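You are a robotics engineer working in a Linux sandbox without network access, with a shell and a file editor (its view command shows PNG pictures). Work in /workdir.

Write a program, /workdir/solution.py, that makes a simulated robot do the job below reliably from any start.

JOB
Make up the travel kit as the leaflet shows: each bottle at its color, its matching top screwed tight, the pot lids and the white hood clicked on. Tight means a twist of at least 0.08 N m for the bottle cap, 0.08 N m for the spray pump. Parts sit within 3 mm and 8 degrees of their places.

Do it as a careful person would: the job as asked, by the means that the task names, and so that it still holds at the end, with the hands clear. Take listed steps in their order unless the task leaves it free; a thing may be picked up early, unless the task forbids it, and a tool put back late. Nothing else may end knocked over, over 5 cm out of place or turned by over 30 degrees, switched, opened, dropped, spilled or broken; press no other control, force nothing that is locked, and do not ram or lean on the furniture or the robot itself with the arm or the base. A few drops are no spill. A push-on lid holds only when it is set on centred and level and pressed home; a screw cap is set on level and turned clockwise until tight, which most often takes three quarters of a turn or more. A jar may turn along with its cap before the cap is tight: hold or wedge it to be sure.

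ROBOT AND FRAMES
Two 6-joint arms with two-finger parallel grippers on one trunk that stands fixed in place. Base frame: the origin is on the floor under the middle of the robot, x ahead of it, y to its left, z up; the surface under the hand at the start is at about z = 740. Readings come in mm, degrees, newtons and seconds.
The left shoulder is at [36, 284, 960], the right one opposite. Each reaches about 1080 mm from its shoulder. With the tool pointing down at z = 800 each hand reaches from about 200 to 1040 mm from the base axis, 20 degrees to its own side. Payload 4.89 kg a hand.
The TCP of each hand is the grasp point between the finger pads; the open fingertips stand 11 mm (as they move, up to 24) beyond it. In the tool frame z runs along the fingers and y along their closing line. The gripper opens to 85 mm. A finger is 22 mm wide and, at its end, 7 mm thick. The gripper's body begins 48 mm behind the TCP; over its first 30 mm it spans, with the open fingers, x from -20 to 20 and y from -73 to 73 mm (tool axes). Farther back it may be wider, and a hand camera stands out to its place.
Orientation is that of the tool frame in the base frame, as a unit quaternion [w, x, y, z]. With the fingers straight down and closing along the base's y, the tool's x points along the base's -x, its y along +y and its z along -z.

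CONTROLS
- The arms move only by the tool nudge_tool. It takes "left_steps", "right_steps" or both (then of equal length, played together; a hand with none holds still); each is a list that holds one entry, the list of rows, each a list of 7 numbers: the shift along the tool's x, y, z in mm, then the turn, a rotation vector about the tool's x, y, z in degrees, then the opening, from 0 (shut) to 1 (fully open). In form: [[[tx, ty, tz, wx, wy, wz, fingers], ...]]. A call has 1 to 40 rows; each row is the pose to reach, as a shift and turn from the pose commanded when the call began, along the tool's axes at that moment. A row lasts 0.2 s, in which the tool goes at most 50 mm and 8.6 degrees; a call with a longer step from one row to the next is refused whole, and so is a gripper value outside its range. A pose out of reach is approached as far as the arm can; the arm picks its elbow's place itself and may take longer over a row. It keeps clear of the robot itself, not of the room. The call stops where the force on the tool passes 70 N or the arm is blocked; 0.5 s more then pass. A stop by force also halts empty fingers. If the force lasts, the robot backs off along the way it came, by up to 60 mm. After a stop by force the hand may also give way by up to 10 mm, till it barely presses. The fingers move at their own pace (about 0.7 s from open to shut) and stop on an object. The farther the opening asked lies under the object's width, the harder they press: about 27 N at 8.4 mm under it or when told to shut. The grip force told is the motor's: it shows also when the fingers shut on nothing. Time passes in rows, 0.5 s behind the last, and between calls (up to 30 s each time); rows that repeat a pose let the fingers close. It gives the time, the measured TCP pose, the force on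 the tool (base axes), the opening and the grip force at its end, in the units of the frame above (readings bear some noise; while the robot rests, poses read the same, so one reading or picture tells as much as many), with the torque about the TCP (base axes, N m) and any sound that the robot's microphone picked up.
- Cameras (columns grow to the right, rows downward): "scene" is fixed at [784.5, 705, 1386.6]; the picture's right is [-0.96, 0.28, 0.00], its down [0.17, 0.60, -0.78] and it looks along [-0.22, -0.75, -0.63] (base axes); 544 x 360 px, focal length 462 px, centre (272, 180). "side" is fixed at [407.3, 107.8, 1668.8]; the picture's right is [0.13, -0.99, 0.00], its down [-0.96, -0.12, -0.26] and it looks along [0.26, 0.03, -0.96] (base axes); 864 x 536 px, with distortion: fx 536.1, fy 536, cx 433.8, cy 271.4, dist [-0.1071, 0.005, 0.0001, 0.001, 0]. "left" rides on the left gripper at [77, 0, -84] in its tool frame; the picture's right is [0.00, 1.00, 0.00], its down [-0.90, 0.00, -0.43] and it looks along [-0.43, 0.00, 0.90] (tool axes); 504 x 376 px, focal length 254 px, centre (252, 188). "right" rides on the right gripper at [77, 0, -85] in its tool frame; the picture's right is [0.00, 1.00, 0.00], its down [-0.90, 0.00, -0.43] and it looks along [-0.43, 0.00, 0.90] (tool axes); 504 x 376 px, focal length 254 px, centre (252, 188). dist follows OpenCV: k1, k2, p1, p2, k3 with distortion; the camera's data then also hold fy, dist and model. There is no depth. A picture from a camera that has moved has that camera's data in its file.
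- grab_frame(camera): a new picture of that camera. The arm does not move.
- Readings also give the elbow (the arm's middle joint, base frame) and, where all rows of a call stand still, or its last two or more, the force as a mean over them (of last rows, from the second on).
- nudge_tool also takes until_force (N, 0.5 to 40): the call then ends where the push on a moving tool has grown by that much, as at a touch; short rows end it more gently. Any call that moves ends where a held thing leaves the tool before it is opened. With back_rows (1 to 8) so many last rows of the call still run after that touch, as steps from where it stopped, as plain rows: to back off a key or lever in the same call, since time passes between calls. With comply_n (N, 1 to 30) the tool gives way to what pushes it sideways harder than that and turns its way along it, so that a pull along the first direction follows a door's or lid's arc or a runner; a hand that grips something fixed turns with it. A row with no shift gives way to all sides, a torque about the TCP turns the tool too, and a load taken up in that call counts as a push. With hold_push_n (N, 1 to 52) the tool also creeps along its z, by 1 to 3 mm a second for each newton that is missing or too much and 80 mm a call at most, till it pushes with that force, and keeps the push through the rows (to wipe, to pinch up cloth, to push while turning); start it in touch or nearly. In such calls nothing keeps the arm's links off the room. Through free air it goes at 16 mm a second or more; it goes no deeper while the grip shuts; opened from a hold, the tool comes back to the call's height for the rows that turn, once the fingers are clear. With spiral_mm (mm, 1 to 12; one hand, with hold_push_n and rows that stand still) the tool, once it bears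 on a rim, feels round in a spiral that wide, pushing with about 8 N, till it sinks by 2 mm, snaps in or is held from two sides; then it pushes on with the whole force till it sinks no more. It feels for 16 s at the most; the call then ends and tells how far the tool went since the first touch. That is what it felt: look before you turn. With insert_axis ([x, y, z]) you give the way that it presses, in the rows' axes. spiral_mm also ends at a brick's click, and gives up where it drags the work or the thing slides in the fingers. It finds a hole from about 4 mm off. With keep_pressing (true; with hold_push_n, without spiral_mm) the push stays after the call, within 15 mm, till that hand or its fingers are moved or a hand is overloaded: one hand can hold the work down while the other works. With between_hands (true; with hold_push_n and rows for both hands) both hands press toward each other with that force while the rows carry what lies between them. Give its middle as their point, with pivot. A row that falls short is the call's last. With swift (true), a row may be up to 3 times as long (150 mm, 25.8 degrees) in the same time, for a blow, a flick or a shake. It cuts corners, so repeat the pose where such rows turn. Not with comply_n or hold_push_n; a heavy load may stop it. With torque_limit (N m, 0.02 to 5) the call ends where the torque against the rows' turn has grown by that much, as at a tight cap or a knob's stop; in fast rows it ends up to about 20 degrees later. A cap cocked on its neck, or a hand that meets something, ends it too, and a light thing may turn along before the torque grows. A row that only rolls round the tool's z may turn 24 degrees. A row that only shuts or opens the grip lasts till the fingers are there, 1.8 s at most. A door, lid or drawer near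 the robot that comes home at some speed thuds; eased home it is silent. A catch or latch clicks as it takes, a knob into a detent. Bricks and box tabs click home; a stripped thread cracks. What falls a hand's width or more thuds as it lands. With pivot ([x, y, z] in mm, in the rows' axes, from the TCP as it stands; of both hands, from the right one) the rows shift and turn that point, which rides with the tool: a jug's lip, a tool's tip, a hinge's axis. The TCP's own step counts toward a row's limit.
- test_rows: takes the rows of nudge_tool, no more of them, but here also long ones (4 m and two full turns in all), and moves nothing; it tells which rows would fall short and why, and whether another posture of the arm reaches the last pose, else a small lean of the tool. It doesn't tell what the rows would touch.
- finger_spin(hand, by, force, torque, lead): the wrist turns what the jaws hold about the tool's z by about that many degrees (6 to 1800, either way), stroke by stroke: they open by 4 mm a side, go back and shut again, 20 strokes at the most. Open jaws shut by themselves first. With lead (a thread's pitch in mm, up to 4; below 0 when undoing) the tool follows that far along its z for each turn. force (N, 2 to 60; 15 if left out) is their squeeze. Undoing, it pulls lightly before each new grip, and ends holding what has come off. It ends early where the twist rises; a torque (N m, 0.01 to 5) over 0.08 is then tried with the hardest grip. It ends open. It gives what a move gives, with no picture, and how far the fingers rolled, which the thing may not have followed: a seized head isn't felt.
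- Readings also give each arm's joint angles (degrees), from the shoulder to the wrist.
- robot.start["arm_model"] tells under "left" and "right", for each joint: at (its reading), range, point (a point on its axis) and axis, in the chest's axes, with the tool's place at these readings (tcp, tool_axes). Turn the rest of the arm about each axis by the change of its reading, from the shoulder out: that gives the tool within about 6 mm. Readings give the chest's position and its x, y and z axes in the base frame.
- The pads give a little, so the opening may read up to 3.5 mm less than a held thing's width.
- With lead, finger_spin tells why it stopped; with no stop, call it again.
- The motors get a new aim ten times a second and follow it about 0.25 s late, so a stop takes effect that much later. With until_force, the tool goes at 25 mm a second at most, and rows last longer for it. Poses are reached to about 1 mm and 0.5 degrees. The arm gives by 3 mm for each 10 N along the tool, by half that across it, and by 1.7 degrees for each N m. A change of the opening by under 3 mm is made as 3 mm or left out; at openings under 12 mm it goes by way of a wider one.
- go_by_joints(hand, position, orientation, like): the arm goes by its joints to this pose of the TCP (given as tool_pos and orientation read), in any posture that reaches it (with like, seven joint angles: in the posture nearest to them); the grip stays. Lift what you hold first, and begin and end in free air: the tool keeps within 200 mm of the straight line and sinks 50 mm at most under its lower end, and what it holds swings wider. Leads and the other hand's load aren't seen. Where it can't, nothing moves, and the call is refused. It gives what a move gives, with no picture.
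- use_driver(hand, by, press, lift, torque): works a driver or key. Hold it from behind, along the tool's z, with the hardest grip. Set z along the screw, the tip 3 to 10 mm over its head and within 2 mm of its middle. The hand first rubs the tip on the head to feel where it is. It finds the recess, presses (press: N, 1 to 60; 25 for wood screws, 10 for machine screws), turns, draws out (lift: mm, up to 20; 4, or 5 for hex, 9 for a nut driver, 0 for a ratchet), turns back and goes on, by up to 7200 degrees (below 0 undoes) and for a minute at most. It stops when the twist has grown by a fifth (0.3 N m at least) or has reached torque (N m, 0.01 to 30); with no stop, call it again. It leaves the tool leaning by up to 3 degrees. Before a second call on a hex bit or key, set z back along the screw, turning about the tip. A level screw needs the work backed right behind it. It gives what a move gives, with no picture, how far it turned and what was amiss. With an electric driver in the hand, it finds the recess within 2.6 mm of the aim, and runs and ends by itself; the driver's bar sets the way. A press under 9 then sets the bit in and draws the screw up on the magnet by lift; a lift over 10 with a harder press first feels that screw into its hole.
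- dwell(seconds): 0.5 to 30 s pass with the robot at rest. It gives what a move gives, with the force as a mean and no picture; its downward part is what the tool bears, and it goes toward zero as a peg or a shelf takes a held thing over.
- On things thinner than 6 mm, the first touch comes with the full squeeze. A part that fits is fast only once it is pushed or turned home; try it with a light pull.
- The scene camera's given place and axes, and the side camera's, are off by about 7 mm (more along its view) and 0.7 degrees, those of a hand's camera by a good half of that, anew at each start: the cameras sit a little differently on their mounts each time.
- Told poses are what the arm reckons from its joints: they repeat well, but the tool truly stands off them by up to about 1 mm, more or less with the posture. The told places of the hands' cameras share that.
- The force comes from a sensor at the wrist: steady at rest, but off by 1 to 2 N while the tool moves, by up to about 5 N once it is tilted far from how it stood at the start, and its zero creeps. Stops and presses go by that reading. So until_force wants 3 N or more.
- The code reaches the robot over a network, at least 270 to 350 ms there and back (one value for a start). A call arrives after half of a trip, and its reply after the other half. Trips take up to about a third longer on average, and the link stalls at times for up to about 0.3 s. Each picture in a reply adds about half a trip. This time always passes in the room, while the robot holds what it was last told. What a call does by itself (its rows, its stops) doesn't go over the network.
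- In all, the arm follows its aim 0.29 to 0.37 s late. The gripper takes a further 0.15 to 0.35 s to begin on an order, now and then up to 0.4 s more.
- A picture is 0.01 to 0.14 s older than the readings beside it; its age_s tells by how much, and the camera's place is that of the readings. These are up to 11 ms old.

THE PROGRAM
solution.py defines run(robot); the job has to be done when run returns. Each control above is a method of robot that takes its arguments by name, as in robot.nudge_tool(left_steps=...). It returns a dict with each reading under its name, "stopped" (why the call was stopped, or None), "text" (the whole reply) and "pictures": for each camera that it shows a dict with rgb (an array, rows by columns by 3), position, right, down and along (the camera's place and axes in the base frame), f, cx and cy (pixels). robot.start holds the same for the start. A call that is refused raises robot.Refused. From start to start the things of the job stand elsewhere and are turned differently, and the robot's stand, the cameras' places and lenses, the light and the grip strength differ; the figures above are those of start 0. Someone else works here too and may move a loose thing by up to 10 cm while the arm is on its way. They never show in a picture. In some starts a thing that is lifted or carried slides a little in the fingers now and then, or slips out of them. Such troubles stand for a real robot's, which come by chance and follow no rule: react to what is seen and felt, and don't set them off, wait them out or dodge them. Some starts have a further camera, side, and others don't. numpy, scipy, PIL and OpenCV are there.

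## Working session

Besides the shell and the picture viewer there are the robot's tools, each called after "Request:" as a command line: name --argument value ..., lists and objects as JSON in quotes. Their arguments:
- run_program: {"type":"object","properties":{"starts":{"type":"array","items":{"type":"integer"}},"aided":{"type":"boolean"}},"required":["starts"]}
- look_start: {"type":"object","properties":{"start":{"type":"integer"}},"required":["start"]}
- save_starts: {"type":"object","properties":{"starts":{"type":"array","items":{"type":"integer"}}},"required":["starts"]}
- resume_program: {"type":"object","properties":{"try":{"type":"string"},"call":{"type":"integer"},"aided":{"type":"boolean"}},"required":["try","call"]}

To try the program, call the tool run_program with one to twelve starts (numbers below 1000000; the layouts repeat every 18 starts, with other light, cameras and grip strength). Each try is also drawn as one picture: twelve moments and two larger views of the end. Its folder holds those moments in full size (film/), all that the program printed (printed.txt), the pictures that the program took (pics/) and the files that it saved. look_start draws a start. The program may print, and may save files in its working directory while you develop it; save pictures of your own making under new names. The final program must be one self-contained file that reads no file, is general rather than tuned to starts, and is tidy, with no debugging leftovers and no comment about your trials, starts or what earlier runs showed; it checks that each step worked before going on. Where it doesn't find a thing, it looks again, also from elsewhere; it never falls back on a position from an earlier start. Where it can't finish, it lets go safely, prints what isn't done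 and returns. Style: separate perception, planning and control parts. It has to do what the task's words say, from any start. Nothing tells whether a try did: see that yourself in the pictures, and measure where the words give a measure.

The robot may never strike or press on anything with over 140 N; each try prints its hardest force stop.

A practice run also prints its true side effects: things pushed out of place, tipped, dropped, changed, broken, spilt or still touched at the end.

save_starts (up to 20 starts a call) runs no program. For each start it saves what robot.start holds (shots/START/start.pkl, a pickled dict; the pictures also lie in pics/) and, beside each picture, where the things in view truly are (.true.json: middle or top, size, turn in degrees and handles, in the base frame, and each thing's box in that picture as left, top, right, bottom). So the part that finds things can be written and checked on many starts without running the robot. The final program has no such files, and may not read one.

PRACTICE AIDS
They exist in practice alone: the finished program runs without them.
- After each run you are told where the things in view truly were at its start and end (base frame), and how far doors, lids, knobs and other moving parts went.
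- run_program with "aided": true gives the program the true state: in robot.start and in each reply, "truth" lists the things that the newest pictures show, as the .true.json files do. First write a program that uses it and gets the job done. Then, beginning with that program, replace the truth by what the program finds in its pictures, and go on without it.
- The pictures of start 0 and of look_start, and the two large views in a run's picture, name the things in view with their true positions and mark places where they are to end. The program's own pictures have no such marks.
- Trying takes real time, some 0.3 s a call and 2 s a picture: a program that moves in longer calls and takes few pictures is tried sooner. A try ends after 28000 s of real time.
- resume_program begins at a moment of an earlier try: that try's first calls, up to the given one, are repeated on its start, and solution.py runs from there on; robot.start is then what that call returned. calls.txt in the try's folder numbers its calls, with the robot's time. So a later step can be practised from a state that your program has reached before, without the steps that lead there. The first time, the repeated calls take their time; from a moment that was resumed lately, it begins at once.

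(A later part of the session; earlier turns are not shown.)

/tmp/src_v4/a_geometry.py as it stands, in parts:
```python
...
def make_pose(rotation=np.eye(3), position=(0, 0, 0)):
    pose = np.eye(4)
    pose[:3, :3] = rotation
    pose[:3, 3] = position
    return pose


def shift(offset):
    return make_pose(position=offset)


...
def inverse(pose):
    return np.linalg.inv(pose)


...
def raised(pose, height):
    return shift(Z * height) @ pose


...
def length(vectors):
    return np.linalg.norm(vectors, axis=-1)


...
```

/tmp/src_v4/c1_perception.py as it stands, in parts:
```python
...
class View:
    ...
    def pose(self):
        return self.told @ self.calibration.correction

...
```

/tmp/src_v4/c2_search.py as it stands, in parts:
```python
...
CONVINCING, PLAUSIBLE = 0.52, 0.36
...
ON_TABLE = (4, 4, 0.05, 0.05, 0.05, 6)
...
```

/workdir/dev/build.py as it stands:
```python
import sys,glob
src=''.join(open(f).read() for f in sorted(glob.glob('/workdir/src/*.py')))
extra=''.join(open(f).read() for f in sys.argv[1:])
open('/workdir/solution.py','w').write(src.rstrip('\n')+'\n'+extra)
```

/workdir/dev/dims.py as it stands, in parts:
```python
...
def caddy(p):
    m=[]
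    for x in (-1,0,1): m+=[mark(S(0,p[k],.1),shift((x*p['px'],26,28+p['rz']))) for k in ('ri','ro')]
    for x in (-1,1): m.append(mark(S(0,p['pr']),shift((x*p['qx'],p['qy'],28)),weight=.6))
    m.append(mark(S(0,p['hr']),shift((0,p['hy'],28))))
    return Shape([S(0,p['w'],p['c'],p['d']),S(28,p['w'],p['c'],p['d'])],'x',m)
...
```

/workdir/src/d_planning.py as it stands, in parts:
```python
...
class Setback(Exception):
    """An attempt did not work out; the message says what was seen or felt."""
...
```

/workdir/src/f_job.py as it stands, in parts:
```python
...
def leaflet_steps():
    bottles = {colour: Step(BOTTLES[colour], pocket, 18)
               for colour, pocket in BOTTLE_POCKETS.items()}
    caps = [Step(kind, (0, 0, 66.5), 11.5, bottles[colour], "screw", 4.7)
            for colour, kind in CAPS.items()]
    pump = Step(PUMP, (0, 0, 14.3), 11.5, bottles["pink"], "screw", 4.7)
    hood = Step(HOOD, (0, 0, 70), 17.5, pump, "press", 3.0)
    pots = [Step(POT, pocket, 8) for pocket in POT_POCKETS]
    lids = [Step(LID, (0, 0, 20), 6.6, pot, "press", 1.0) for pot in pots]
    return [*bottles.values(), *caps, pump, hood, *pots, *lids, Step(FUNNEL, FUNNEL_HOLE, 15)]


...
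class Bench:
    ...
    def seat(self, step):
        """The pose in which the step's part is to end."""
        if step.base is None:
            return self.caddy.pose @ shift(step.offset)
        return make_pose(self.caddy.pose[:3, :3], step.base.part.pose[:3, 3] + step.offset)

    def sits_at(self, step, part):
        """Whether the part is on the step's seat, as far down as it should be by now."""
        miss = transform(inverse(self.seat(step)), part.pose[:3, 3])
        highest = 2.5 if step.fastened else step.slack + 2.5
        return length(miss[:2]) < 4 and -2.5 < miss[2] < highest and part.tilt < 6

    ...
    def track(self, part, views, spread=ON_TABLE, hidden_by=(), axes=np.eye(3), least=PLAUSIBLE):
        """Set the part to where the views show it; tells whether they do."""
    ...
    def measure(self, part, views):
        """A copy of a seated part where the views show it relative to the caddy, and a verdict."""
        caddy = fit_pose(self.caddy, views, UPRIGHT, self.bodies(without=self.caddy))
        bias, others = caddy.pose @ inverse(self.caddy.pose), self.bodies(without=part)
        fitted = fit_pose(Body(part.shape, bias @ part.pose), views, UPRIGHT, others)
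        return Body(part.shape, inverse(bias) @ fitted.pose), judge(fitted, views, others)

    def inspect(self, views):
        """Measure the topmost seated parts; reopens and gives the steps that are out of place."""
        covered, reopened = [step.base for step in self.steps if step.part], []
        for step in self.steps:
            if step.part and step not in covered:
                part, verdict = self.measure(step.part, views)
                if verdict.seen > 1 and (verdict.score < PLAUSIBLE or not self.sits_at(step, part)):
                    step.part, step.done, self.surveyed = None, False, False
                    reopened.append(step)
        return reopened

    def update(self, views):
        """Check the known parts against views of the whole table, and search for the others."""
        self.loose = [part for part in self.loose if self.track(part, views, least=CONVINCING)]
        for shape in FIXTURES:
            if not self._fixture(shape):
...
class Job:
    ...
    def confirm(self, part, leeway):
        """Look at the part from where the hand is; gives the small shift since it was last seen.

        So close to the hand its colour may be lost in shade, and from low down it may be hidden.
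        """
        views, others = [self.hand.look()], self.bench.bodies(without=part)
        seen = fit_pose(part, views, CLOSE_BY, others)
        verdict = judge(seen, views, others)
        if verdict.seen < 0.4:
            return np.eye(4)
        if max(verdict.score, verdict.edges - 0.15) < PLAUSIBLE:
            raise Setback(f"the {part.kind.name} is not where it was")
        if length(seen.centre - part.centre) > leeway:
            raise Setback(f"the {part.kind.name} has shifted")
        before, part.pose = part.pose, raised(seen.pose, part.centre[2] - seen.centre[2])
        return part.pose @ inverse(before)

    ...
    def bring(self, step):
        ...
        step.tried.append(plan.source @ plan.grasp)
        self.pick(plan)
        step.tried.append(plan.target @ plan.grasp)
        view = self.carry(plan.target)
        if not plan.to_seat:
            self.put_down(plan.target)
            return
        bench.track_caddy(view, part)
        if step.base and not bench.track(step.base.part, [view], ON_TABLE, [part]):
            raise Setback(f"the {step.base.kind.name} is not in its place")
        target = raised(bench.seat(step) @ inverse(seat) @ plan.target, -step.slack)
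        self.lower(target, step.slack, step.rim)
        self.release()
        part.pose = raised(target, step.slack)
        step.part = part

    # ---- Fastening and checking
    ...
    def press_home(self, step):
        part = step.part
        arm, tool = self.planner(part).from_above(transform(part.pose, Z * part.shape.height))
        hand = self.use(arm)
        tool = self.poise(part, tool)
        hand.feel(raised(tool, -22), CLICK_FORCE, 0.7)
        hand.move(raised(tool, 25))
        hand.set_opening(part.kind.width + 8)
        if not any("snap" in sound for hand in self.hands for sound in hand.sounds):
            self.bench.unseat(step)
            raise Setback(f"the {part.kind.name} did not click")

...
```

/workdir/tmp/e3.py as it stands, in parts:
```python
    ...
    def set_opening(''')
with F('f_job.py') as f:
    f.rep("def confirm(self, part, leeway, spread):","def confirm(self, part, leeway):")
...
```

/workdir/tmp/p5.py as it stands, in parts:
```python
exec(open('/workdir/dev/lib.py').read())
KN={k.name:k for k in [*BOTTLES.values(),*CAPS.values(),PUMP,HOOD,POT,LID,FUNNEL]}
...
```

```bash
cd /workdir; python3 - <<'E'
import sys; sys.path.insert(0,'/workdir/dev'); from ed import F
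with F('f_job.py') as f:
    f.rep('bottles[colour], "screw", 4.7)','bottles[colour], "screw", 5.2)')
    f.rep('bottles["pink"], "screw", 4.7)','bottles["pink"], "screw", 5.2)')
    f.rep('''        if step.base is None:
            return self.caddy.pose @ shift(step.offset)
        return make_pose(self.caddy.pose[:3, :3], step.base.part.pose[:3, 3] + step.offset)
''','''        return (self.seat(step.base) if step.base else self.caddy.pose) @ shift(step.offset)
''')
    f.rep('''        """Measure the topmost seated parts; reopens and gives the steps that are out of place."""
        covered, reopened = [step.base for step in self.steps if step.part], []
        for step in self.steps:
            if step.part and step not in covered:
                part, verdict = self.measure(step.part, views)
                if verdict.seen > 1 and (verdict.score < PLAUSIBLE or not self.sits_at(step, part)):
                    step.part, step.done, self.surveyed = None, False, False
                    reopened.append(step)
        return reopened
''','''        """Measure the topmost seated parts; reopens and gives the steps that are out of place."""
        covered, reopened = [step.base for step in self.steps if step.part], []
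        for step in [step for step in self.steps if step.part and step not in covered]:
            part, verdict = self.measure(step.part, views)
            if verdict.seen <= 1:
                continue
            if verdict.score >= PLAUSIBLE and self.sits_at(step, part):
                step.part.pose = part.pose
                step.done = step.fastened or not step.fastening
            else:
                step.part, step.done, self.surveyed = None, False, False
                reopened.append(step)
        return reopened
''')
    f.rep('''        if length(seen.centre - part.centre) > leeway:
''','''        if length((seen.centre - part.centre)[:2]) > leeway:
''')
    f.rep('''        if step.base and not bench.track(step.base.part, [view], ON_TABLE, [part]):
            raise Setback(f"the {step.base.kind.name} is not in its place")
        target = raised(bench.seat(step) @ inverse(seat) @ plan.target, -step.slack)
''','''        target = raised(bench.seat(step) @ inverse(seat) @ plan.target, -step.slack)
        if base := step.base:
            if not bench.track(base.part, [view], ON_TABLE, [part]):
                raise Setback(f"the {base.kind.name} is not in its place")
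            target = shift((base.part.pose - bench.seat(base))[:3, 3] * (1, 1, 0)) @ target
''')
    f.rep('''        part = step.part
        part.pose = raised(part.pose, (self.bench.seat(step) - part.pose)[2, 3])
        self.confirm(part, 6)
        if not self.bench.sits_at(step, part):
            raise Setback(f"the {part.kind.name} sits off its place")
''','''        step.part.pose = make_pose(step.part.pose[:3, :3], self.bench.seat(step)[:3, 3])
        self.confirm(step.part, 5)
''')
E
cat src/c2_search.py | sed -n 1,205p
```

```text
# ======================================================================================
# Perception: finding things
# ======================================================================================

TABLE_GUESS = 740.0
WORK_AREA = ((-370, 245), (-225, 100))
CONVINCING, PLAUSIBLE = 0.52, 0.36

# How far a fit may shift a body along x, y and z, and turn it about them.
ON_TABLE = (4, 4, 0.05, 0.05, 0.05, 6)
CLOSE_BY = (1, 1, 1.5, 0.05, 0.05, 6)
UPRIGHT = (2, 2, 4, 0.05, 0.05, 1)
GRIPPED = (0.1, 3, 0.05, 0.05, 0.05, 0.05)
STILL_IN_HAND = (2, 0.1, 0.5, 0.1, 1, 0.1)
ANYHOW = (6, 6, 6, 12, 12, 12)


def spot_caddy(view):
    """The place where a view shows three rims of the right colours in a row: score and body."""
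    step = 3.0
    x, y = np.meshgrid(np.arange(200, 1200, step), np.arange(-700, 700, step))
    plane = np.stack([x, y, np.full(x.shape, TABLE_GUESS + CADDY_TOP)], axis=-1)
    pixels = view.project(plane).astype(np.float32)

    def seen_from_above(colour, inner, outer):
        radius = step * np.hypot(*np.mgrid[-10:11, -10:11])
        ring = np.float32((radius >= inner) & (radius <= outer))
        flat = cv2.remap(view.colour(colour) * view.clear, pixels, None, cv2.INTER_LINEAR)
        return cv2.filter2D(flat, -1, ring / ring.sum())

    hollow = seen_from_above("dark", 0, 12) ** 2
    rims = {colour: np.sqrt(np.maximum(seen_from_above(colour, 17, 27) * hollow, 0))
            for colour in BOTTLE_POCKETS}
    best = (0.0, None)
    for yaw in range(0, 360, 3):
        scores = 1.0
        for colour, pocket in BOTTLE_POCKETS.items():
            dx, dy = transform(turn(Z, yaw), np.array(pocket))[:2] / step
            scores = scores * cv2.warpAffine(rims[colour], np.array([[1, 0, -dx], [0, 1, -dy]]),
                                             x.shape[::-1])
        if scores.max() > best[0]:
            place = plane.reshape(-1, 3)[scores.argmax()] - Z * CADDY_TOP
            best = (scores.max(), Body(CADDY, shift(place) @ turn(Z, yaw)))
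    return best


def find_caddy(views):
    """The caddy as the clearest of these views shows it, or None."""
    found = []
    for view in views:
        score, caddy = spot_caddy(view)
        if score > 0.002:
            caddy = fit_pose(caddy, [view], (8, 8, 12, 0.5, 0.5, 4), reaches=(12, 8, 5, 3))
            verdict = judge(caddy, [view])
            caddy.pose = (shift((*caddy.pose[:2, 3], TABLE_GUESS))
                          @ turn(Z, azimuth(caddy.pose[:3, 0])))
            if verdict.score > PLAUSIBLE and verdict.seen > 0.5:
                found.append((verdict.score * verdict.seen, caddy))
    return max(found, key=lambda pair: pair[0])[1] if found else None


def caddy_grey(caddy, views):
    """The colour in which these views show the caddy's grey top."""
    samples = []
    for view in views:
        points, names = facing_paint(caddy, view, ())
        points = points[(names == "dark") & view.shows(points)]
        samples.append(view.rgb[view.cells(view.project(points))])
    return tuple(np.median(np.vstack(samples), axis=0))


def resting_orientations(shape, tilt):
    if tilt in (0, 180):
        yaws = [0] if shape.is_round else range(0, 90, 15)
    else:
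        yaws = range(0, 360, 15)
    return [turn(Z, yaw) @ turn(X, tilt) for yaw in yaws]


def support_height(caddy, points):
    """The height of what lies under these points: a pot's pocket, the caddy or the table."""
    local = transform(inverse(caddy.pose), points) * (1, 1, 0) + Z
    heights = CADDY_TOP * CADDY.contains(local)
    for x, y, floor in POT_POCKETS:
        heights[length(local[:, :2] - (x, y)) < 10] = floor
    return caddy.pose[2, 3] + heights


def coarse_scores(body, offsets, views):
    """How well the body, shifted by each offset, agrees with the views in outline and colour."""
    totals = np.full((5, len(offsets)), 1e-6)
    for view in views:
        if not view.shows(body.centre + offsets).any():
            continue
        points, directions, weights = facing_edges(body, view.pose[:3, 3])
        keep = np.arange(len(points)) % (len(points) // 70 + 1) == 0
        keep[keep] = in_sight(points[keep], view.pose[:3, 3], [body])
        points, directions, weights = points[keep], directions[keep], weights[keep]
        run = view.project(points + directions) - view.project(points)
        bins = np.rint(azimuth(run) / 22.5 + 4).astype(int) % 8
        cells = view.cells(view.project(points + offsets[:, None]))
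        shown = view.clear[cells] * weights / weights.sum()
        totals[0] += np.sum(view.edge_maps[(bins, *cells)] * shown, axis=1)
        totals[1] += shown.sum(axis=1)
        points, names = facing_paint(body, view, ())
        points, names = points[::len(points) // 30 + 1], names[::len(points) // 30 + 1]
        pixels = view.project(points + offsets[:, None])
        shown = view.clear[view.cells(pixels)]
        totals[2] += np.sum(view.likeness(pixels, names) * shown, axis=1)
        totals[3] += shown.sum(axis=1)
    return totals[0] / (totals[1] + 0.3) * ramp(totals[2] / (totals[3] + 1), 0.1, 0.8)


def scan(shape, tilt, caddy, views, others, count):
    """The most promising poses of a shape that rests at this tilt somewhere in the work area."""
    grid = np.array(list(itertools.product(*(np.arange(a, b, 3.0) for a, b in WORK_AREA), [0])))
    spots = transform(caddy.pose, grid)
    colour, anchor = shape.anchor
    spots[:, 2] = (support_height(caddy, spots)
                   - transform(turn(X, tilt), shape.corners - anchor)[:, 2].min())
    votes = np.full((2, len(spots)), 1e-6)
    for view in views:
        cells = view.cells(view.project(spots))
        votes += view.clear[cells] * np.array([cv2.blur(view.colour(colour), (11, 11))[cells],
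                                               np.ones(len(spots))])
    keep = (votes[0] > 0.3 * votes[1]) & (votes[1] > 0.5)
    for other in others:
        keep[keep] = ~other.shape.contains(transform(inverse(other.pose), spots[keep]), -3)
    spots, tiles = spots[keep], (grid[keep, :2] // 48) @ (1, 100)
    found = []
    for tile in np.unique(tiles):
        near = spots[tiles == tile]
        for orientation in resting_orientations(shape, tilt):
            body = Body(shape, shift(near.mean(0)) @ orientation @ shift(-anchor))
            scores = coarse_scores(body, near - near.mean(0), views)
            found.append((scores.max(), shift(near[scores.argmax()] - near.mean(0)) @ body.pose))
    poses = []
    for _, pose in sorted(found, key=lambda pair: -pair[0]):
        if len(poses) < count and not any(
                length(transform(pose, anchor) - transform(other, anchor)) < 8
                and length(rotation_vector(pose @ inverse(other))) < 25 for other in poses):
            poses.append(pose)
    return poses


def overlaps(body, others):
    points, _, names = body.shape.paint
    points = transform(body.pose, points[names == body.shape.anchor[0]])
    return any(other.shape.contains(transform(inverse(other.pose), points), 2).mean() > 0.12
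               for other in others if other.shape is not CADDY)


def find(shape, tilts, caddy, views, others, least, guesses=()):
    """The body of this shape that the views show best apart from others, if it scores least.

    guesses are poses to try first. The shape is then searched for as resting at each tilt, and
    at last as leaning on something.
    """
    obstacles, tried = [caddy, *others], list(guesses)

    def fits(poses, spread, reaches=(5, 3, 1.5)):
        bodies = (fit_pose(Body(shape, pose), views, spread, obstacles, reaches=reaches)
                  for pose in poses)
        judged = [(judge(body, views, obstacles), body) for body in bodies]
        return [(verdict, body) for verdict, body in judged
                if verdict.score > PLAUSIBLE and verdict.seen > 0.7 and not overlaps(body, others)]

    def convinced():
        return any(verdict.score > CONVINCING for verdict, _ in candidates)

    candidates = fits(guesses, ON_TABLE)
    for tilt in tilts:
        if not convinced():
            poses = scan(shape, tilt, caddy, views, others, 5)
            candidates += fits(poses, ON_TABLE)
            tried += poses
    if not convinced() and tilts != (0,):
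        candidates += [(replace(verdict, edges=verdict.edges - 0.08), body)
                       for verdict, body in fits(tried, ANYHOW, (9, 7, 5, 3, 1.5))]
    verdict, body = max(candidates, key=lambda pair: pair[0].score, default=(Verdict(), None))
    if verdict.score < least:
        return None
    ends = [(judge(body, views, obstacles), body)]
    if 180 in tilts:
        ends += fits([body.pose @ shift(2 * shape.middle) @ turn(X, 180)], ON_TABLE)
    return max(ends, key=lambda pair: pair[0].evidence)[1]


def fit_in_hand(part, view):
    """The held part as the hand's own view shows it, or None; it may have slid outward."""
    axes = view.tool[:3, :3]
    best = (Verdict(), None)
    for outward, across in itertools.product((0, 6, 12), (0, -5, 5)):
        moved = Body(part.shape, shift(axes @ (across, 0, outward)) @ part.pose, part.kind)
        for freedom in (2, 0.1):
            fitted = fit_pose(moved, [view], (1, 0.1, freedom, 0.1, 2, 0.1), axes=axes)
            if (fitted.centre - part.centre) @ axes[:, 2] > 0:
                break
        verdict = judge(fitted, [view])
        if verdict.score > best[0].score:
            best = (verdict, fitted)
        if verdict.score > CONVINCING:
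            break
    return best[1] if best[0].score > PLAUSIBLE else None
```

```bash
cd /workdir; python3 dev/build.py dev/hook.py; python3 -c "import ast;ast.parse(open('solution.py').read())"
```

```text
(no output)
```

Request:
run_program --starts '[102,112,113,114,115,116,117,118]' --aided true

```text
start 102: the program ran to its end; ended at 1345 s after 526 calls; force stops 0; side effects: none; picture: runs/028_start102/film.png
truly, at the start (base frame, mm): square shampoo bottle middle [829.0, -19.0, 779.0], turned -35.0 degrees; square lotion bottle middle [723.0, -8.0, 779.0], turned 123.0 degrees; square spray bottle middle [784.0, -63.0, 779.0], turned -38.0 degrees; little pot middle [736.0, 95.0, 753.0], turned -156.0 degrees; little pot middle [632.0, -55.0, 753.0], turned -38.0 degrees; little funnel middle [799.0, 45.0, 762.0], turned 47.0 degrees; bottle cap middle [546.0, -230.0, 748.0], turned -61.0 degrees; bottle cap middle [666.0, 37.0, 748.0], turned -153.0 degrees; spray pump middle [618.0, -242.0, 753.0], turned -119.0 degrees; pump hood middle [648.0, -275.0, 752.0], turned -147.0 degrees; pot lid middle [495.0, -107.0, 746.0], turned -153.0 degrees; pot lid middle [447.0, -174.0, 746.0], turned -159.0 degrees; kit caddy middle [684.0, -148.0, 754.0], turned -135.0 degrees; travel kit leaflet middle [821.0, -296.0, 873.0], turned -136.0 degrees
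truly, at the end (base frame, mm): square shampoo bottle middle [739.0, -127.0, 785.0], turned -136.0 degrees; square lotion bottle middle [700.0, -166.0, 785.0], turned -135.0 degrees; square spray bottle middle [663.0, -203.0, 785.0], turned -45.0 degrees; little pot middle [623.0, -164.0, 771.0], turned -82.0 degrees; little pot middle [700.0, -88.0, 771.0], turned 156.0 degrees; little funnel middle [661.0, -126.0, 775.0], turned -78.0 degrees; bottle cap middle [739.0, -127.0, 821.0], turned -113.0 degrees; bottle cap middle [700.0, -166.0, 821.0], turned 59.0 degrees; spray pump middle [663.0, -203.0, 804.0], turned 141.0 degrees; pump hood middle [663.0, -203.0, 842.0], turned 120.0 degrees; pot lid middle [700.0, -88.0, 784.0], turned 36.0 degrees; pot lid middle [623.0, -164.0, 784.0], turned 27.0 degrees
spray pump: the spray pump stops 10 mm above its place
pink bottle: stopped in row 6 (right hand): the held thing left the tool
pink bottle: the pink bottle is not where it was
hood: the hood stops 19 mm above its place
hood: the hood has shifted
The travel kit is made up.
cpu 69

start 112: the program ran to its end; ended at 855 s after 315 calls; force stops 0; side effects: none; picture: runs/028_start112/film.png
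truly, at the start (base frame, mm): square shampoo bottle middle [745.0, 85.0, 779.0], turned -107.0 degrees; square lotion bottle middle [627.0, 91.0, 779.0], turned -110.0 degrees; square spray bottle middle [697.0, 13.0, 779.0], turned 63.0 degrees; little pot middle [628.0, 179.0, 753.0], turned -46.0 degrees; little pot middle [547.0, 138.0, 753.0], turned 178.0 degrees; little funnel middle [688.0, 243.0, 762.0], turned -145.0 degrees; bottle cap middle [426.0, -15.0, 748.0], turned -42.0 degrees; bottle cap middle [499.0, 41.0, 748.0], turned 65.0 degrees; spray pump middle [506.0, -185.0, 753.0], turned -164.0 degrees; pump hood middle [445.0, -160.0, 752.0], turned -2.0 degrees; pot lid middle [355.0, -48.0, 746.0], turned 146.0 degrees; pot lid middle [444.0, -85.0, 746.0], turned -47.0 degrees; filter cap middle [877.0, 272.0, 884.0], turned -70.0 degrees; lint basket middle [877.0, 272.0, 883.0], turned -135.0 degrees; blow-dryer body middle [925.0, 289.0, 813.0], turned -70.0 degrees; scrap tray middle [806.0, 158.0, 753.0], turned -135.0 degrees
truly, at the end (base frame, mm): square shampoo bottle middle [633.0, -21.0, 785.0], turned 46.0 degrees; square lotion bottle middle [595.0, -59.0, 785.0], turned 43.0 degrees; square spray bottle middle [558.0, -98.0, 785.0], turned -135.0 degrees; little pot middle [517.0, -58.0, 771.0], turned -113.0 degrees; little pot middle [595.0, 18.0, 771.0], turned -62.0 degrees; little funnel middle [555.0, -20.0, 775.0], turned -171.0 degrees; bottle cap middle [633.0, -21.0, 821.0], turned -71.0 degrees; bottle cap middle [595.0, -59.0, 821.0], turned -92.0 degrees; spray pump middle [558.0, -98.0, 804.0], turned -167.0 degrees; pump hood middle [558.0, -98.0, 842.0], turned 26.0 degrees; pot lid middle [517.0, -58.0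, 784.0], turned -75.0 degrees; pot lid middle [595.0, 18.0, 784.0], turned -115.0 degrees
The travel kit is made up.
cpu 39

start 113: the program ran to its end; ended at 747 s after 293 calls; force stops 0; side effects: none; picture: runs/028_start113/film.png
truly, at the start (base frame, mm): square shampoo bottle middle [776.0, 138.0, 779.0], turned -131.0 degrees; square lotion bottle middle [641.0, 148.0, 779.0], turned 178.0 degrees; square spray bottle middle [689.0, 86.0, 779.0], turned -140.0 degrees; little pot middle [578.0, 292.0, 753.0], turned 126.0 degrees; little pot middle [587.0, 190.0, 753.0], turned 75.0 degrees; little funnel middle [715.0, 173.0, 762.0], turned -25.0 degrees; bottle cap middle [346.0, -2.0, 748.0], turned -14.0 degrees; bottle cap middle [486.0, 119.0, 748.0], turned -60.0 degrees; spray pump middle [473.0, -146.0, 788.0], turned -135.0 degrees; pump hood middle [538.0, -109.0, 752.0], turned -129.0 degrees; pot lid middle [408.0, 52.0, 746.0], turned -159.0 degrees; pot lid middle [454.0, -46.0, 746.0], turned -139.0 degrees; travel kit leaflet middle [717.0, -110.0, 873.0], turned -135.0 degrees; kit caddy middle [578.0, 29.0, 754.0], turned -135.0 degrees; filter cap middle [877.0, 342.0, 884.0], turned -70.0 degrees; scrap tray middle [806.0, 229.0, 753.0], turned -135.0 degrees
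truly, at the end (base frame, mm): square shampoo bottle middle [634.0, 50.0, 785.0], turned -45.0 degrees; square lotion bottle middle [596.0, 11.0, 785.0], turned -47.0 degrees; square spray bottle middle [558.0, -27.0, 785.0], turned 43.0 degrees; little pot middle [518.0, 13.0, 771.0], turned -27.0 degrees; little pot middle [595.0, 90.0, 771.0], turned -31.0 degrees; little funnel middle [556.0, 51.0, 775.0], turned -46.0 degrees; bottle cap middle [634.0, 50.0, 821.0], turned -143.0 degrees; bottle cap middle [596.0, 11.0, 821.0], turned 159.0 degrees; spray pump middle [558.0, -27.0, 804.0], turned -173.0 degrees; pump hood middle [558.0, -27.0, 842.0], turned -90.0 degrees; pot lid middle [595.0, 90.0, 784.0], turned 52.0 degrees; pot lid middle [518.0, 13.0, 784.0], turned 128.0 degrees
The travel kit is made up.
cpu 34

start 114: the program ran to its end; ended at 807 s after 297 calls; force stops 0; side effects: none; picture: runs/028_start114/film.png
truly, at the start (base frame, mm): square shampoo bottle middle [892.0, 65.0, 779.0], turned -135.0 degrees; square lotion bottle middle [779.0, 71.0, 779.0], turned -128.0 degrees; square spray bottle middle [830.0, 34.0, 779.0], turned 119.0 degrees; little pot middle [732.0, 185.0, 753.0], turned -27.0 degrees; little pot middle [671.0, 110.0, 753.0], turned 72.0 degrees; little funnel middle [804.0, 210.0, 762.0], turned -108.0 degrees; bottle cap middle [598.0, 89.0, 748.0], turned -159.0 degrees; bottle cap middle [624.0, 25.0, 748.0], turned -4.0 degrees; spray pump middle [614.0, -217.0, 788.0], turned -135.0 degrees; pump hood middle [587.0, -45.0, 752.0], turned 104.0 degrees; pot lid middle [519.0, -11.0, 746.0], turned 75.0 degrees; pot lid middle [539.0, -116.0, 746.0], turned -169.0 degrees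; kit caddy middle [719.0, -42.0, 754.0], turned -135.0 degrees; travel kit leaflet middle [858.0, -181.0, 873.0], turned -135.0 degrees
truly, at the end (base frame, mm): square shampoo bottle middle [775.0, -22.0, 785.0], turned 45.0 degrees; square lotion bottle middle [737.0, -60.0, 785.0], turned -46.0 degrees; square spray bottle middle [699.0, -98.0, 785.0], turned -46.0 degrees; little pot middle [660.0, -59.0, 771.0], turned -130.0 degrees; little pot middle [736.0, 17.0, 771.0], turned -74.0 degrees; little funnel middle [697.0, -20.0, 775.0], turned -120.0 degrees; bottle cap middle [775.0, -22.0, 821.0], turned 103.0 degrees; bottle cap middle [737.0, -60.0, 821.0], turned -153.0 degrees; spray pump middle [699.0, -98.0, 804.0], turned 162.0 degrees; pump hood middle [699.0, -98.0, 842.0], turned 96.0 degrees; pot lid middle [736.0, 17.0, 784.0], turned -155.0 degrees; pot lid middle [660.0, -59.0, 784.0], turned 107.0 degrees
The travel kit is made up.
cpu 37

start 115: the program ran to its end; ended at 836 s after 305 calls; force stops 0; side effects: none; picture: runs/028_start115/film.png
truly, at the start (base frame, mm): square shampoo bottle middle [839.0, 30.0, 779.0], turned -119.0 degrees; square lotion bottle middle [759.0, 20.0, 779.0], turned -126.0 degrees; square spray bottle middle [805.0, -35.0, 779.0], turned -131.0 degrees; little pot middle [661.0, 86.0, 753.0], turned 180.0 degrees; little pot middle [614.0, 14.0, 753.0], turned -71.0 degrees; little funnel middle [779.0, 214.0, 762.0], turned 12.0 degrees; bottle cap middle [563.0, -158.0, 748.0], turned -132.0 degrees; bottle cap middle [541.0, 43.0, 748.0], turned 92.0 degrees; spray pump middle [579.0, -252.0, 788.0], turned -135.0 degrees; pump hood middle [538.0, -200.0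, 752.0], turned -139.0 degrees; pot lid middle [516.0, -107.0, 746.0], turned 66.0 degrees; pot lid middle [446.0, -41.0, 746.0], turned -13.0 degrees; travel kit leaflet middle [823.0, -216.0, 873.0], turned -135.0 degrees; kit caddy middle [684.0, -77.0, 754.0], turned -135.0 degrees; filter cap middle [983.0, 236.0, 884.0], turned -70.0 degrees; lint basket middle [983.0, 236.0, 883.0], turned -135.0 degrees
truly, at the end (base frame, mm): square shampoo bottle middle [740.0, -58.0, 785.0], turned 44.0 degrees; square lotion bottle middle [701.0, -96.0, 785.0], turned -45.0 degrees; square spray bottle middle [664.0, -134.0, 785.0], turned -135.0 degrees; little pot middle [624.0, -94.0, 771.0], turned 29.0 degrees; little pot middle [700.0, -18.0, 771.0], turned 130.0 degrees; little funnel middle [662.0, -56.0, 775.0], turned -9.0 degrees; bottle cap middle [740.0, -58.0, 821.0], turned 101.0 degrees; bottle cap middle [701.0, -96.0, 821.0], turned -44.0 degrees; spray pump middle [664.0, -134.0, 804.0], turned 155.0 degrees; pump hood middle [664.0, -134.0, 842.0], turned 59.0 degrees; pot lid middle [700.0, -18.0, 784.0], turned -77.0 degrees; pot lid middle [624.0, -94.0, 784.0], turned -108.0 degrees
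The travel kit is made up.
cpu 36

start 116: the program ran to its end; ended at 962 s after 329 calls; force stops 0; side effects: none; picture: runs/028_start116/film.png
truly, at the start (base frame, mm): square shampoo bottle middle [840.0, 112.0, 779.0], turned -151.0 degrees; square lotion bottle middle [776.0, 42.0, 779.0], turned -171.0 degrees; square spray bottle middle [858.0, -53.0, 779.0], turned -134.0 degrees; little pot middle [764.0, 124.0, 753.0], turned -146.0 degrees; little pot middle [660.0, 31.0, 753.0], turned 64.0 degrees; little funnel middle [693.0, 96.0, 762.0], turned 154.0 degrees; bottle cap middle [454.0, -112.0, 748.0], turned -50.0 degrees; bottle cap middle [870.0, 14.0, 748.0], turned 99.0 degrees; spray pump middle [597.0, -27.0, 753.0], turned 141.0 degrees; pump hood middle [631.0, -199.0, 752.0], turned 15.0 degrees; pot lid middle [527.0, -64.0, 746.0], turned 65.0 degrees; pot lid middle [506.0, -140.0, 746.0], turned 71.0 degrees; travel kit leaflet middle [858.0, -252.0, 873.0], turned -135.0 degrees; kit caddy middle [719.0, -112.0, 754.0], turned -135.0 degrees
truly, at the end (base frame, mm): square shampoo bottle middle [776.0, -91.0, 785.0], turned -45.0 degrees; square lotion bottle middle [737.0, -130.0, 785.0], turned 134.0 degrees; square spray bottle middle [700.0, -168.0, 785.0], turned 135.0 degrees; little pot middle [660.0, -129.0, 771.0], turned -88.0 degrees; little pot middle [736.0, -52.0, 771.0], turned -26.0 degrees; little funnel middle [698.0, -92.0, 775.0], turned 166.0 degrees; bottle cap middle [776.0, -91.0, 821.0], turned 138.0 degrees; bottle cap middle [737.0, -130.0, 821.0], turned 153.0 degrees; spray pump middle [700.0, -168.0, 804.0], turned 166.0 degrees; pump hood middle [700.0, -168.0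, 842.0], turned -66.0 degrees; pot lid middle [736.0, -52.0, 784.0], turned 29.0 degrees; pot lid middle [660.0, -129.0, 784.0], turned -64.0 degrees
yellow cap: the yellow cap is not where it was
The travel kit is made up.
cpu 41

start 117: the program ran to its end; ended at 781 s after 291 calls; force stops 0; side effects: none; picture: runs/028_start117/film.png
truly, at the start (base frame, mm): square shampoo bottle middle [838.0, 136.0, 779.0], turned -131.0 degrees; square lotion bottle middle [787.0, 103.0, 779.0], turned -140.0 degrees; square spray bottle middle [817.0, 56.0, 779.0], turned -127.0 degrees; little pot middle [677.0, 130.0, 753.0], turned -179.0 degrees; little pot middle [592.0, 161.0, 753.0], turned -69.0 degrees; little funnel middle [741.0, 200.0, 762.0], turned 155.0 degrees; bottle cap middle [540.0, 14.0, 748.0], turned -73.0 degrees; bottle cap middle [504.0, 52.0, 748.0], turned 17.0 degrees; spray pump middle [566.0, -62.0, 753.0], turned 179.0 degrees; pump hood middle [617.0, -121.0, 752.0], turned -148.0 degrees; pot lid middle [582.0, 70.0, 746.0], turned -170.0 degrees; pot lid middle [450.0, -16.0, 746.0], turned 23.0 degrees; travel kit leaflet middle [813.0, -140.0, 873.0], turned -136.0 degrees; kit caddy middle [684.0, -6.0, 754.0], turned -135.0 degrees; filter cap middle [983.0, 307.0, 884.0], turned -70.0 degrees
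truly, at the end (base frame, mm): square shampoo bottle middle [740.0, 14.0, 785.0], turned -46.0 degrees; square lotion bottle middle [702.0, -24.0, 785.0], turned -47.0 degrees; square spray bottle middle [663.0, -62.0, 785.0], turned 43.0 degrees; little pot middle [701.0, 54.0, 771.0], turned 33.0 degrees; little pot middle [624.0, -22.0, 771.0], turned 167.0 degrees; little funnel middle [662.0, 16.0, 775.0], turned 178.0 degrees; bottle cap middle [740.0, 14.0, 821.0], turned -40.0 degrees; bottle cap middle [702.0, -24.0, 821.0], turned -18.0 degrees; spray pump middle [663.0, -62.0, 804.0], turned 128.0 degrees; pump hood middle [663.0, -62.0, 842.0], turned 121.0 degrees; pot lid middle [701.0, 54.0, 784.0], turned 134.0 degrees; pot lid middle [624.0, -22.0, 784.0], turned -62.0 degrees
The travel kit is made up.
cpu 36

start 118: the program ran to its end; ended at 852 s after 317 calls; force stops 0; side effects: none; picture: runs/028_start118/film.png
truly, at the start (base frame, mm): square shampoo bottle middle [764.0, 51.0, 779.0], turned 66.0 degrees; square lotion bottle middle [556.0, 40.0, 779.0], turned -52.0 degrees; square spray bottle middle [691.0, 35.0, 779.0], turned 47.0 degrees; little pot middle [639.0, 100.0, 753.0], turned -158.0 degrees; little pot middle [588.0, 144.0, 753.0], turned -33.0 degrees; little funnel middle [758.0, 180.0, 762.0], turned 162.0 degrees; bottle cap middle [489.0, -123.0, 748.0], turned -86.0 degrees; bottle cap middle [507.0, -42.0, 748.0], turned 178.0 degrees; spray pump middle [502.0, -188.0, 753.0], turned -134.0 degrees; pump hood middle [545.0, -187.0, 752.0], turned -126.0 degrees; pot lid middle [461.0, 22.0, 746.0], turned 84.0 degrees; pot lid middle [406.0, -107.0, 746.0], turned 88.0 degrees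; travel kit leaflet middle [748.0, -225.0, 873.0], turned -135.0 degrees; filter cap middle [912.0, 236.0, 884.0], turned -70.0 degrees; lint basket middle [912.0, 236.0, 883.0], turned -135.0 degrees; scrap tray middle [841.0, 123.0, 753.0], turned -135.0 degrees
truly, at the end (base frame, mm): square shampoo bottle middle [668.0, -56.0, 785.0], turned 135.0 degrees; square lotion bottle middle [631.0, -95.0, 785.0], turned 135.0 degrees; square spray bottle middle [593.0, -133.0, 785.0], turned -134.0 degrees; little pot middle [629.0, -17.0, 771.0], turned 62.0 degrees; little pot middle [554.0, -95.0, 771.0], turned 116.0 degrees; little funnel middle [592.0, -55.0, 775.0], turned -22.0 degrees; bottle cap middle [668.0, -56.0, 821.0], turned -173.0 degrees; bottle cap middle [631.0, -95.0, 821.0], turned -173.0 degrees; spray pump middle [593.0, -133.0, 804.0], turned 169.0 degrees; pump hood middle [593.0, -133.0, 842.0], turned 155.0 degrees; pot lid middle [629.0, -17.0, 784.0], turned 22.0 degrees; pot lid middle [554.0, -95.0, 784.0], turned -10.0 degrees
The travel kit is made up.
cpu 37
```

```bash
cd /workdir; cut -c1-250 runs/028_start102/log.txt | grep -v "TRUTH (" | awk '/PLAN spray pump/{p=1} p' | head -120
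```

```text
[145 428] PLAN spray pump 0.1s direct cost 12.1 arm 1 w 27 open 42 lean/yaw [(42, -35), (50, 140)] tip [ 2.   0.  58.5]
[147 434]   track spray pump confirm e0.77 c0.96 s0.8 d [0.  0.7 0. ] err [-0.7  0.5  0.2] tilt 90
[149 439]   feel 5 False above goal [ 0.3 -0.   0.2] F [0.7 0.7 1.7]
[150 439]   track spray pump confirm e0.74 c0.87 s0.8 d [-0.4  0.   0. ] err [-1.1  0.5  0.2] tilt 90
[151 442]   grip True 26.9 37.4
[152 442]   track spray pump True e0.69 c0.75 s0.7 d [-0.3  0.3  0. ] err [-0.9  0.8  0.2] tilt 90
[155 450]   inhand e0.72 c0.78 s0.7 (([ 0.7, -0.1,  0.5]), ([-0. ,  1.1,  0. ]), 'err [ 0.3 -0.6  3.1] tilt 1', 'err [ 0.1 -0.7  2.2] tilt 1')
[155 450]   carried err [ 0.9 -1.   3.3] tilt 1
[155 450]   caddy e0.55 c0.95 s0.5 d [1.1 0.  0. ] yaw -135.38
[155 450]   track pink bottle True e0.65 c0.92 s0.8 d [ 0.4 -1.4  0. ] err [ 2.9 -1.9  0. ] tilt 0
[158 460]   feel 4 True above goal [ 0.5  0.6 20.6] F [0.7 0.  1.8]
[159 478]     nudge_tool ['the right tool went since the first touch: [0.3, 0.6, -4.7]']
[159 478]   seek 3.5 z 842.6
[162 488]   feel 4 True above goal [ 0.4  0.1 16.2] F [ 0.6 -0.6  3.2]
[163 506]     nudge_tool ['the right tool went since the first touch: [2.7, -4.6, -0.1]']
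[163 506]   seek 6 z 843.4
[164 507] SETBACK the spray pump stops 10 mm above its place
[168 524]   feel 4 True above goal [-0.  -0.1  3.3] F [1.4 0.1 2.7]
[183 552]   track hood False e0.33 c0.56 s3.0 d [0. 0. 0.] err [12.  32.6 -0.2] tilt 0
[183 552] survey 3s 6 3 funnel [-217.  -57.   22.] t0 0.69; pot lid [ 107. -162.    6.] t0 0.84; pot lid [ 188. -148.    6.] t0 0.81; pot [ -28. -103.   14.] t0 0.68; pot [-207. -138.   13.] t0 0.68; hood [148.  80.  12.] t180 0.56 MISSING ['spray pu
[183 552] TRUTH square spray bottle true [117.  50.  17.] t90; got (([29., 60., 28.]), 0) | spray pump true [120.  24.  17.] t90; got None | pump hood true [148.  79.  12.] t0; got (([ 0., -1., -0.]), 180)
[183 552] inspect pink bottle [-2.   1.9  0.1] 0.00 s3.1; teal cap [-0.6 -0.4  0.3] 0.68 s3.2; yellow cap [0.2 0.  0.4] 0.69 s3.4
[183 552] survey 4s 6 3 funnel [-217.  -57.   22.] t0 0.69; pot lid [ 107. -162.    6.] t0 0.84; pot lid [ 188. -148.    6.] t0 0.81; pot [ -28. -103.   14.] t0 0.68; pot [-207. -138.   13.] t0 0.68; hood [148.  80.  12.] t180 0.61; pink bottle [118.
[183 552] PLAN spray pump 0.9s STAGE 90 cost 3.4 arm 1 w 27 open 42 lean/yaw [(15, 139), (0, 120)] tip [ 4.   0.  60.5]
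[185 569]   track spray pump confirm e0.73 c0.95 s0.6 d [ 0.1 -0.1  0. ] err [-0.2 -0.7  1.8] tilt 90
[187 575]   feel 5 False above goal [ 0.3  0.3 -0.7] F [0.9 0.  0.6]
[188 575]   track spray pump confirm e0.83 c0.96 s0.5 d [-0.1 -0.2  0. ] err [-0.3 -1.   1.8] tilt 90
[189 577]   grip True 26.9 37.9
[190 577]   track spray pump True e0.69 c0.93 s0.4 d [ 0.2 -0.6 -0. ] err [ 0.3 -1.1  1.8] tilt 90
[191 580]     nudge_tool ['stopped in row 6 (right hand): the held thing left the tool; the commanded pose is now the measured one']
[191 580] SETBACK stopped in row 6 (right hand): the held thing left the tool
[206 604]   track pink bottle False e0.22 c0.42 s3.0 d [0. 0. 0.] err [12.4  3.1 -0.1] tilt 90
[206 604] survey 4s 6 3 funnel [-217.  -57.   22.] t0 0.69; pot lid [ 107. -162.    6.] t0 0.83; pot lid [ 188. -148.    6.] t0 0.79; pot [ -27. -103.   14.] t0 0.70; pot [-207. -138.   13.] t0 0.70; hood [153.  82.  12.] t180 0.59; pink bottle [132.
[206 604] inspect teal cap [-0.5 -0.5  0.6] 0.67 s3.2; yellow cap [ 0.2 -0.1  0.5] 0.70 s3.4
[206 604] PLAN pink bottle 0.2s STAGE 0 cost 11.7 arm 0 w 34 open 42 lean/yaw [(50, -20), (40, 120)] tip [-6.   0.  56.5]
[211 626]   track pink bottle confirm e0.75 c0.90 s0.7 d [-0.5  1.2  0. ] err [-2.9  0.1 -0.1] tilt 90
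[213 632]   feel 5 False above goal [ 0.3 -0.3  0.1] F [ 0.7 -0.6  0.6]
[214 632]   track pink bottle confirm e0.74 c0.89 s0.7 d [-0.2  0.1  0. ] err [-3.1  0.1 -0.1] tilt 90
[215 635]   grip True 33.9 38.3
[216 635]   track pink bottle True e0.75 c0.89 s0.5 d [-1.3  0.1 -0. ] err [-4.   0.8 -0.1] tilt 90
[219 642]   inhand e0.60 c0.85 s0.7 (([-1.5, -0.3,  0.6]), ([-0.1, -2.3, -0. ]), 'err [-0.7  0.9  1.5] tilt 3', 'err [-0.1 -0.5  1.9] tilt 3')
[219 642]   carried err [-0.5 -0.1  2.2] tilt 3
[221 647]   feel 3.5 True above goal [0.6 0.1 8.5] F [ 1.6 -1.   2.9]
[224 651]   track pink bottle True e0.60 c0.94 s0.9 d [ 0.7 -1.3 -0. ] err [-0.1 -0.8 -0. ] tilt 0
[224 651] PLAN pink bottle 0.0s direct cost 1.3 arm 0 w 34 open 49 lean/yaw [(0, 119), (0, -135)] tip [ 0.   0.  36.5]
[226 655]   track pink bottle confirm e0.53 c0.81 s0.9 d [ 0.2 -0.2  0. ] err [ 0.1 -1.  -0. ] tilt 0
[228 660]   feel 5 False above goal [ 0.5 -0.3  0.4] F [ 0.7 -0.6  0.8]
[229 660]   track pink bottle confirm e0.57 c0.92 s0.9 d [ 0.2 -0.4  0. ] err [ 0.2 -1.4 -0. ] tilt 0
[230 662]   grip True 33.9 37.8
[231 662]   track pink bottle True e0.50 c0.89 s0.7 d [-0.5  0.2  0. ] err [ 0.2 -1.1 -0. ] tilt 0
[233 668]   inhand e0.24 c0.41 s0.8 (([-0.4,  0.3,  0.4]), ([-0.1,  2.2,  0.1]), 'err [1.5 0.9 0.2] tilt 0', 'err [ 1.6  1.4 -0.2] tilt 0')
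[233 668]   carried err [ 1.4  1.  -0.4] tilt 0
[233 668]   caddy e0.68 c0.92 s0.3 d [-1.2 -0.4 -0. ] yaw -135.36
[236 674]   feel 4 True above goal [ 0.7  0.4 24. ] F [ 0.5 -0.5  0.7]
[237 679]     nudge_tool ['the left tool went since the first touch: [1.2, -0.2, -17.8]', 'stopped in row 3 (left hand): it sank and bears again, or is held from two sides; the commanded pose is now th']
[237 679]   seek 3.5 z 806.1
[240 682] SETBACK the pink bottle is not where it was
[240 682]   track pink bottle confirm e0.34 c0.69 s0.8 d [0. 0. 0.] err [-1.1  0.4  0. ] tilt 0
[256 716]   track spray pump False e0.01 c0.00 s2.7 d [0. 0. 0.] err [-66.2 -55.8 -51.6] tilt 0
[256 716] survey 0s 6 3 funnel [-218.  -57.   22.] t0 0.69; pot lid [ 105. -162.    6.] t0 0.83; pot lid [ 186. -148.    6.] t0 0.76; pot [ -28. -103.   14.] t0 0.73; pot [-208. -137.   13.] t0 0.73; hood [152.  82.  12.] t180 0.54 MISSING []
[256 716] TRUTH pump hood true [151.  83.  12.] t0; got (([-1., -0., -0.]), 180)
[256 716] inspect teal cap [-0.5 -0.   0.1] 0.58 s4.0; yellow cap [0.3 0.3 0.2] 0.56 s3.3; spray pump [-0.1  0.8  6.7] 0.58 s2.1
[257 716]   track pink bottle confirm e0.67 c0.87 s0.5 d [-0.5 -1.   0. ] err [-1.6 -0.6  0. ] tilt 0
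[259 723]   track spray pump confirm e0.72 c0.89 s0.6 d [-0.2 -0.3  0. ] err [-0.8 -0.4 -0.2] tilt 0
[261 728]   feel 5 False above goal [ 0.5  0.1 -0.1] F [ 0.3 -0.7  0. ]
[262 728]   track spray pump confirm e0.76 c0.88 s0.6 d [0.7 0.  0. ] err [-0.  -0.3 -0.2] tilt 0
[263 730]   grip True 26.9 37.9
[264 732]   feel 4 True above goal [0.5 0.2 2.7] F [ 0.5 -0.7  0.8]
[265 794]     finger_spin ['fingers rolled: 740.0', 'strokes: 7', 'stopped: the twist at the wrist rose to the torque asked for']
[268 797]   track spray pump confirm e0.74 c0.93 s0.6 d [-0.   1.8  0. ] err [-0.1  0.2  0.1] tilt 0
[268 797] PLAN hood 0.8s STAGE 180 cost 4.4 arm 1 w 24 open 39 lean/yaw [(0, 161), (0, 120)] tip [-2.   0.  10.5]
[270 802]   track hood confirm e0.64 c0.99 s1.0 d [ 0.5 -0.3  0. ] err [-0.7 -0.6 -0.2] tilt 0
[272 807]   feel 5 False above goal [-0.1  0.   0.5] F [ 0.2 -0.6  0. ]
[273 807]   track hood confirm e0.66 c0.97 s1.0 d [-0.2  0.3  0. ] err [-0.9 -0.2 -0.2] tilt 0
[274 809]   grip True 23.7 38.3
[275 809]   track hood True e0.53 c0.89 s0.6 d [ 1.4 -0.5  0. ] err [ 1.5 -1.  -0.2] tilt 0
[277 813]   inhand e0.53 c0.99 s0.6 (([ 0., -0., -0.]), ([ 0. ,  0.3, -0. ]), 'err [ 0.6 -0.7  0.9] tilt 1', 'err [ 0.6 -0.7  0.9] tilt 1')
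[277 813]   carried err [ 0.9 -1.   0.4] tilt 1
[279 818]   feel 3.5 True above goal [ 0.  -0.3  5.9] F [ 0.  -0.3  0.4]
[282 821]   track hood True e0.69 c0.99 s1.0 d [-0.9 -0.4  0. ] err [ 0.2 -0.7 -0.2] tilt 0
[282 821] PLAN hood 0.5s STAGE 90 cost 6.7 arm 1 w 24 open 39 lean/yaw [(45, 78), (45, 90)] tip [ 2.   0.  12.5]
[284 826]   track hood confirm e0.64 c0.99 s1.0 d [0.1 1.7 0. ] err [ 0.3  1.  -0.2] tilt 0
[286 831]   feel 5 False above goal [0.6 0.  0.3] F [-0.1 -1.8  1.8]
[287 831]   track hood confirm e0.77 c0.58 s1.0 d [-0.1  0.5  0. ] err [ 0.3  1.5 -0.2] tilt 0
[289 834]   grip True 23.7 37.2
[290 834]   track hood False e0.16 c0.35 s0.7 d [0. 0. 0.] err [ 0.4  1.  -0.2] tilt 0
[292 839]   inhand e0.85 c0.99 s0.6 (([ 0.9, -0. ,  0.6]), ([-0., -2.,  0.]), 'err [ 0.4 -1.  -0.4] tilt 90', 'err [ 0.4  0.  -0.2] tilt 90')
[292 839]   carried err [0.4 1.7 1.2] tilt 90
[294 845]   feel 3.5 True above goal [-0.2 -0.1  7.1] F [0.8 0.7 0.5]
[297 848]   track hood True e0.89 c0.99 s1.0 d [-1.2 -1.6 -0. ] err [-0.8  0.1 -0. ] tilt 90
[297 848] PLAN hood 0.2s STAGE 0 cost 5.1 arm 1 w 24 open 39 lean/yaw [(45, -91), (45, 120)] tip [-2.   0.  10.5]
[300 857]   track hood confirm e0.84 c0.99 s1.0 d [0.7 1.  0. ] err [-0.2  1.1 -0. ] tilt 90
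[302 862]   feel 5 False above goal [-0.1  0.4  0. ] F [ 0.4 -1.3  1.7]
[303 862]   track hood confirm e0.79 c0.95 s1.0 d [-0.1  0.6  0. ] err [-0.2  1.7 -0. ] tilt 90
[304 864]   grip True 23.7 37.5
[305 864]   track hood True e0.73 c0.78 s0.6 d [-0.  -0.3  0. ] err [ 0.7  1.1 -0. ] tilt 90
[308 872]   inhand e0.71 c0.79 s0.6 (([-0.3, -0. , -0. ]), ([ 0. , -0.7, -0. ]), 'err [ 0.5 -0.7  2.2] tilt 179', 'err [ 0.6 -0.9  2.5] tilt 179')
[308 872]   carried err [ 0.6 -0.9  2.2] tilt 179
[310 877]   feel 3.5 True above goal [0.3 0.2 8.9] F [ 0.6 -0.8  2.2]
[313 880]   track hood True e0.66 c0.99 s1.0 d [ 1.3 -2.9  0. ] err [ 2.7 -3.2 -0.2] tilt 180
[313 880] PLAN hood 0.1s direct cost 1.6 arm 1 w 24 open 39 lean/yaw [(0, 134), (0, 133)] tip [0.  0.  4.5]
[315 884]   track hood confirm e0.77 c0.90 s1.0 d [-1.5  2.1  0. ] err [ 1.2 -1.1 -0.2] tilt 180
[317 889]   feel 5 False above goal [-0.2  0.1 -0. ] F [ 0.4 -0.5  0.4]
[318 889]   track hood confirm e0.86 c0.95 s1.0 d [-0.8  1.   0. ] err [ 0.4 -0.1 -0.2] tilt 180
[320 893]   grip True 23.7 38.0
[321 893]   track hood True e0.53 c0.85 s0.5 d [ 1.6 -1.4  0. ] err [ 2.7 -1.4 -0.2] tilt 180
[323 897]   inhand e0.68 c0.94 s0.5 (([ 0.2, -0. , -0. ]), ([-0. ,  1.3,  0. ]), 'err [ 1.6 -2.3  0.5] tilt 180', 'err [ 1.5 -2.1  0.5] tilt 180')
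[323 897]   carried err [ 2.  -2.7 -0.3] tilt 180
[323 897]   caddy e0.71 c0.97 s0.7 d [0.6 0.8 0. ] yaw -135.50
[323 897]   track spray pump True e0.67 c0.92 s0.6 d [ 0.4 -1.9  0. ] err [ 0.7 -0.9  0.1] tilt 0
[326 903]   feel 4 True above goal [ 0.4  0.6 24.1] F [-0.1 -0.4  1.1]
[327 920]     nudge_tool ['the right tool went since the first touch: [-1.3, 0.0, 0.0]']
[327 920]   seek 3.5 z 876.9
[330 925]   feel 4 True above goal [ 0.2 -0.  23.9] F [-0.1 -0.4  1.4]
[331 942]     nudge_tool ['the right tool went since the first touch: [-3.4, 4.6, 0.9]']
[331 942]   seek 6 z 877.8
[332 944] SETBACK the hood stops 19 mm above its place
[335 956]   feel 4 True above goal [0.2 0.2 1.9] F [ 0.2 -0.9  0.9]
[349 981] survey 1s 6 3 funnel [-217.  -57.   22.] t0 0.69; pot lid [ 107. -161.    6.] t0 0.84; pot lid [ 188. -147.    6.] t0 0.81; pot [ -28. -102.   14.] t0 0.72; pot [-207. -137.   13.] t0 0.67; hood [  23. -172.   12.] t180 0.75 MISSING []
[349 981] inspect teal cap [-0.5 -0.6  0.5] 0.67 s3.1; yellow cap [ 0.5 -0.   0.6] 0.68 s3.4; spray pump [ 0.2 -0.6  0.9] 0.66 s2.0
```

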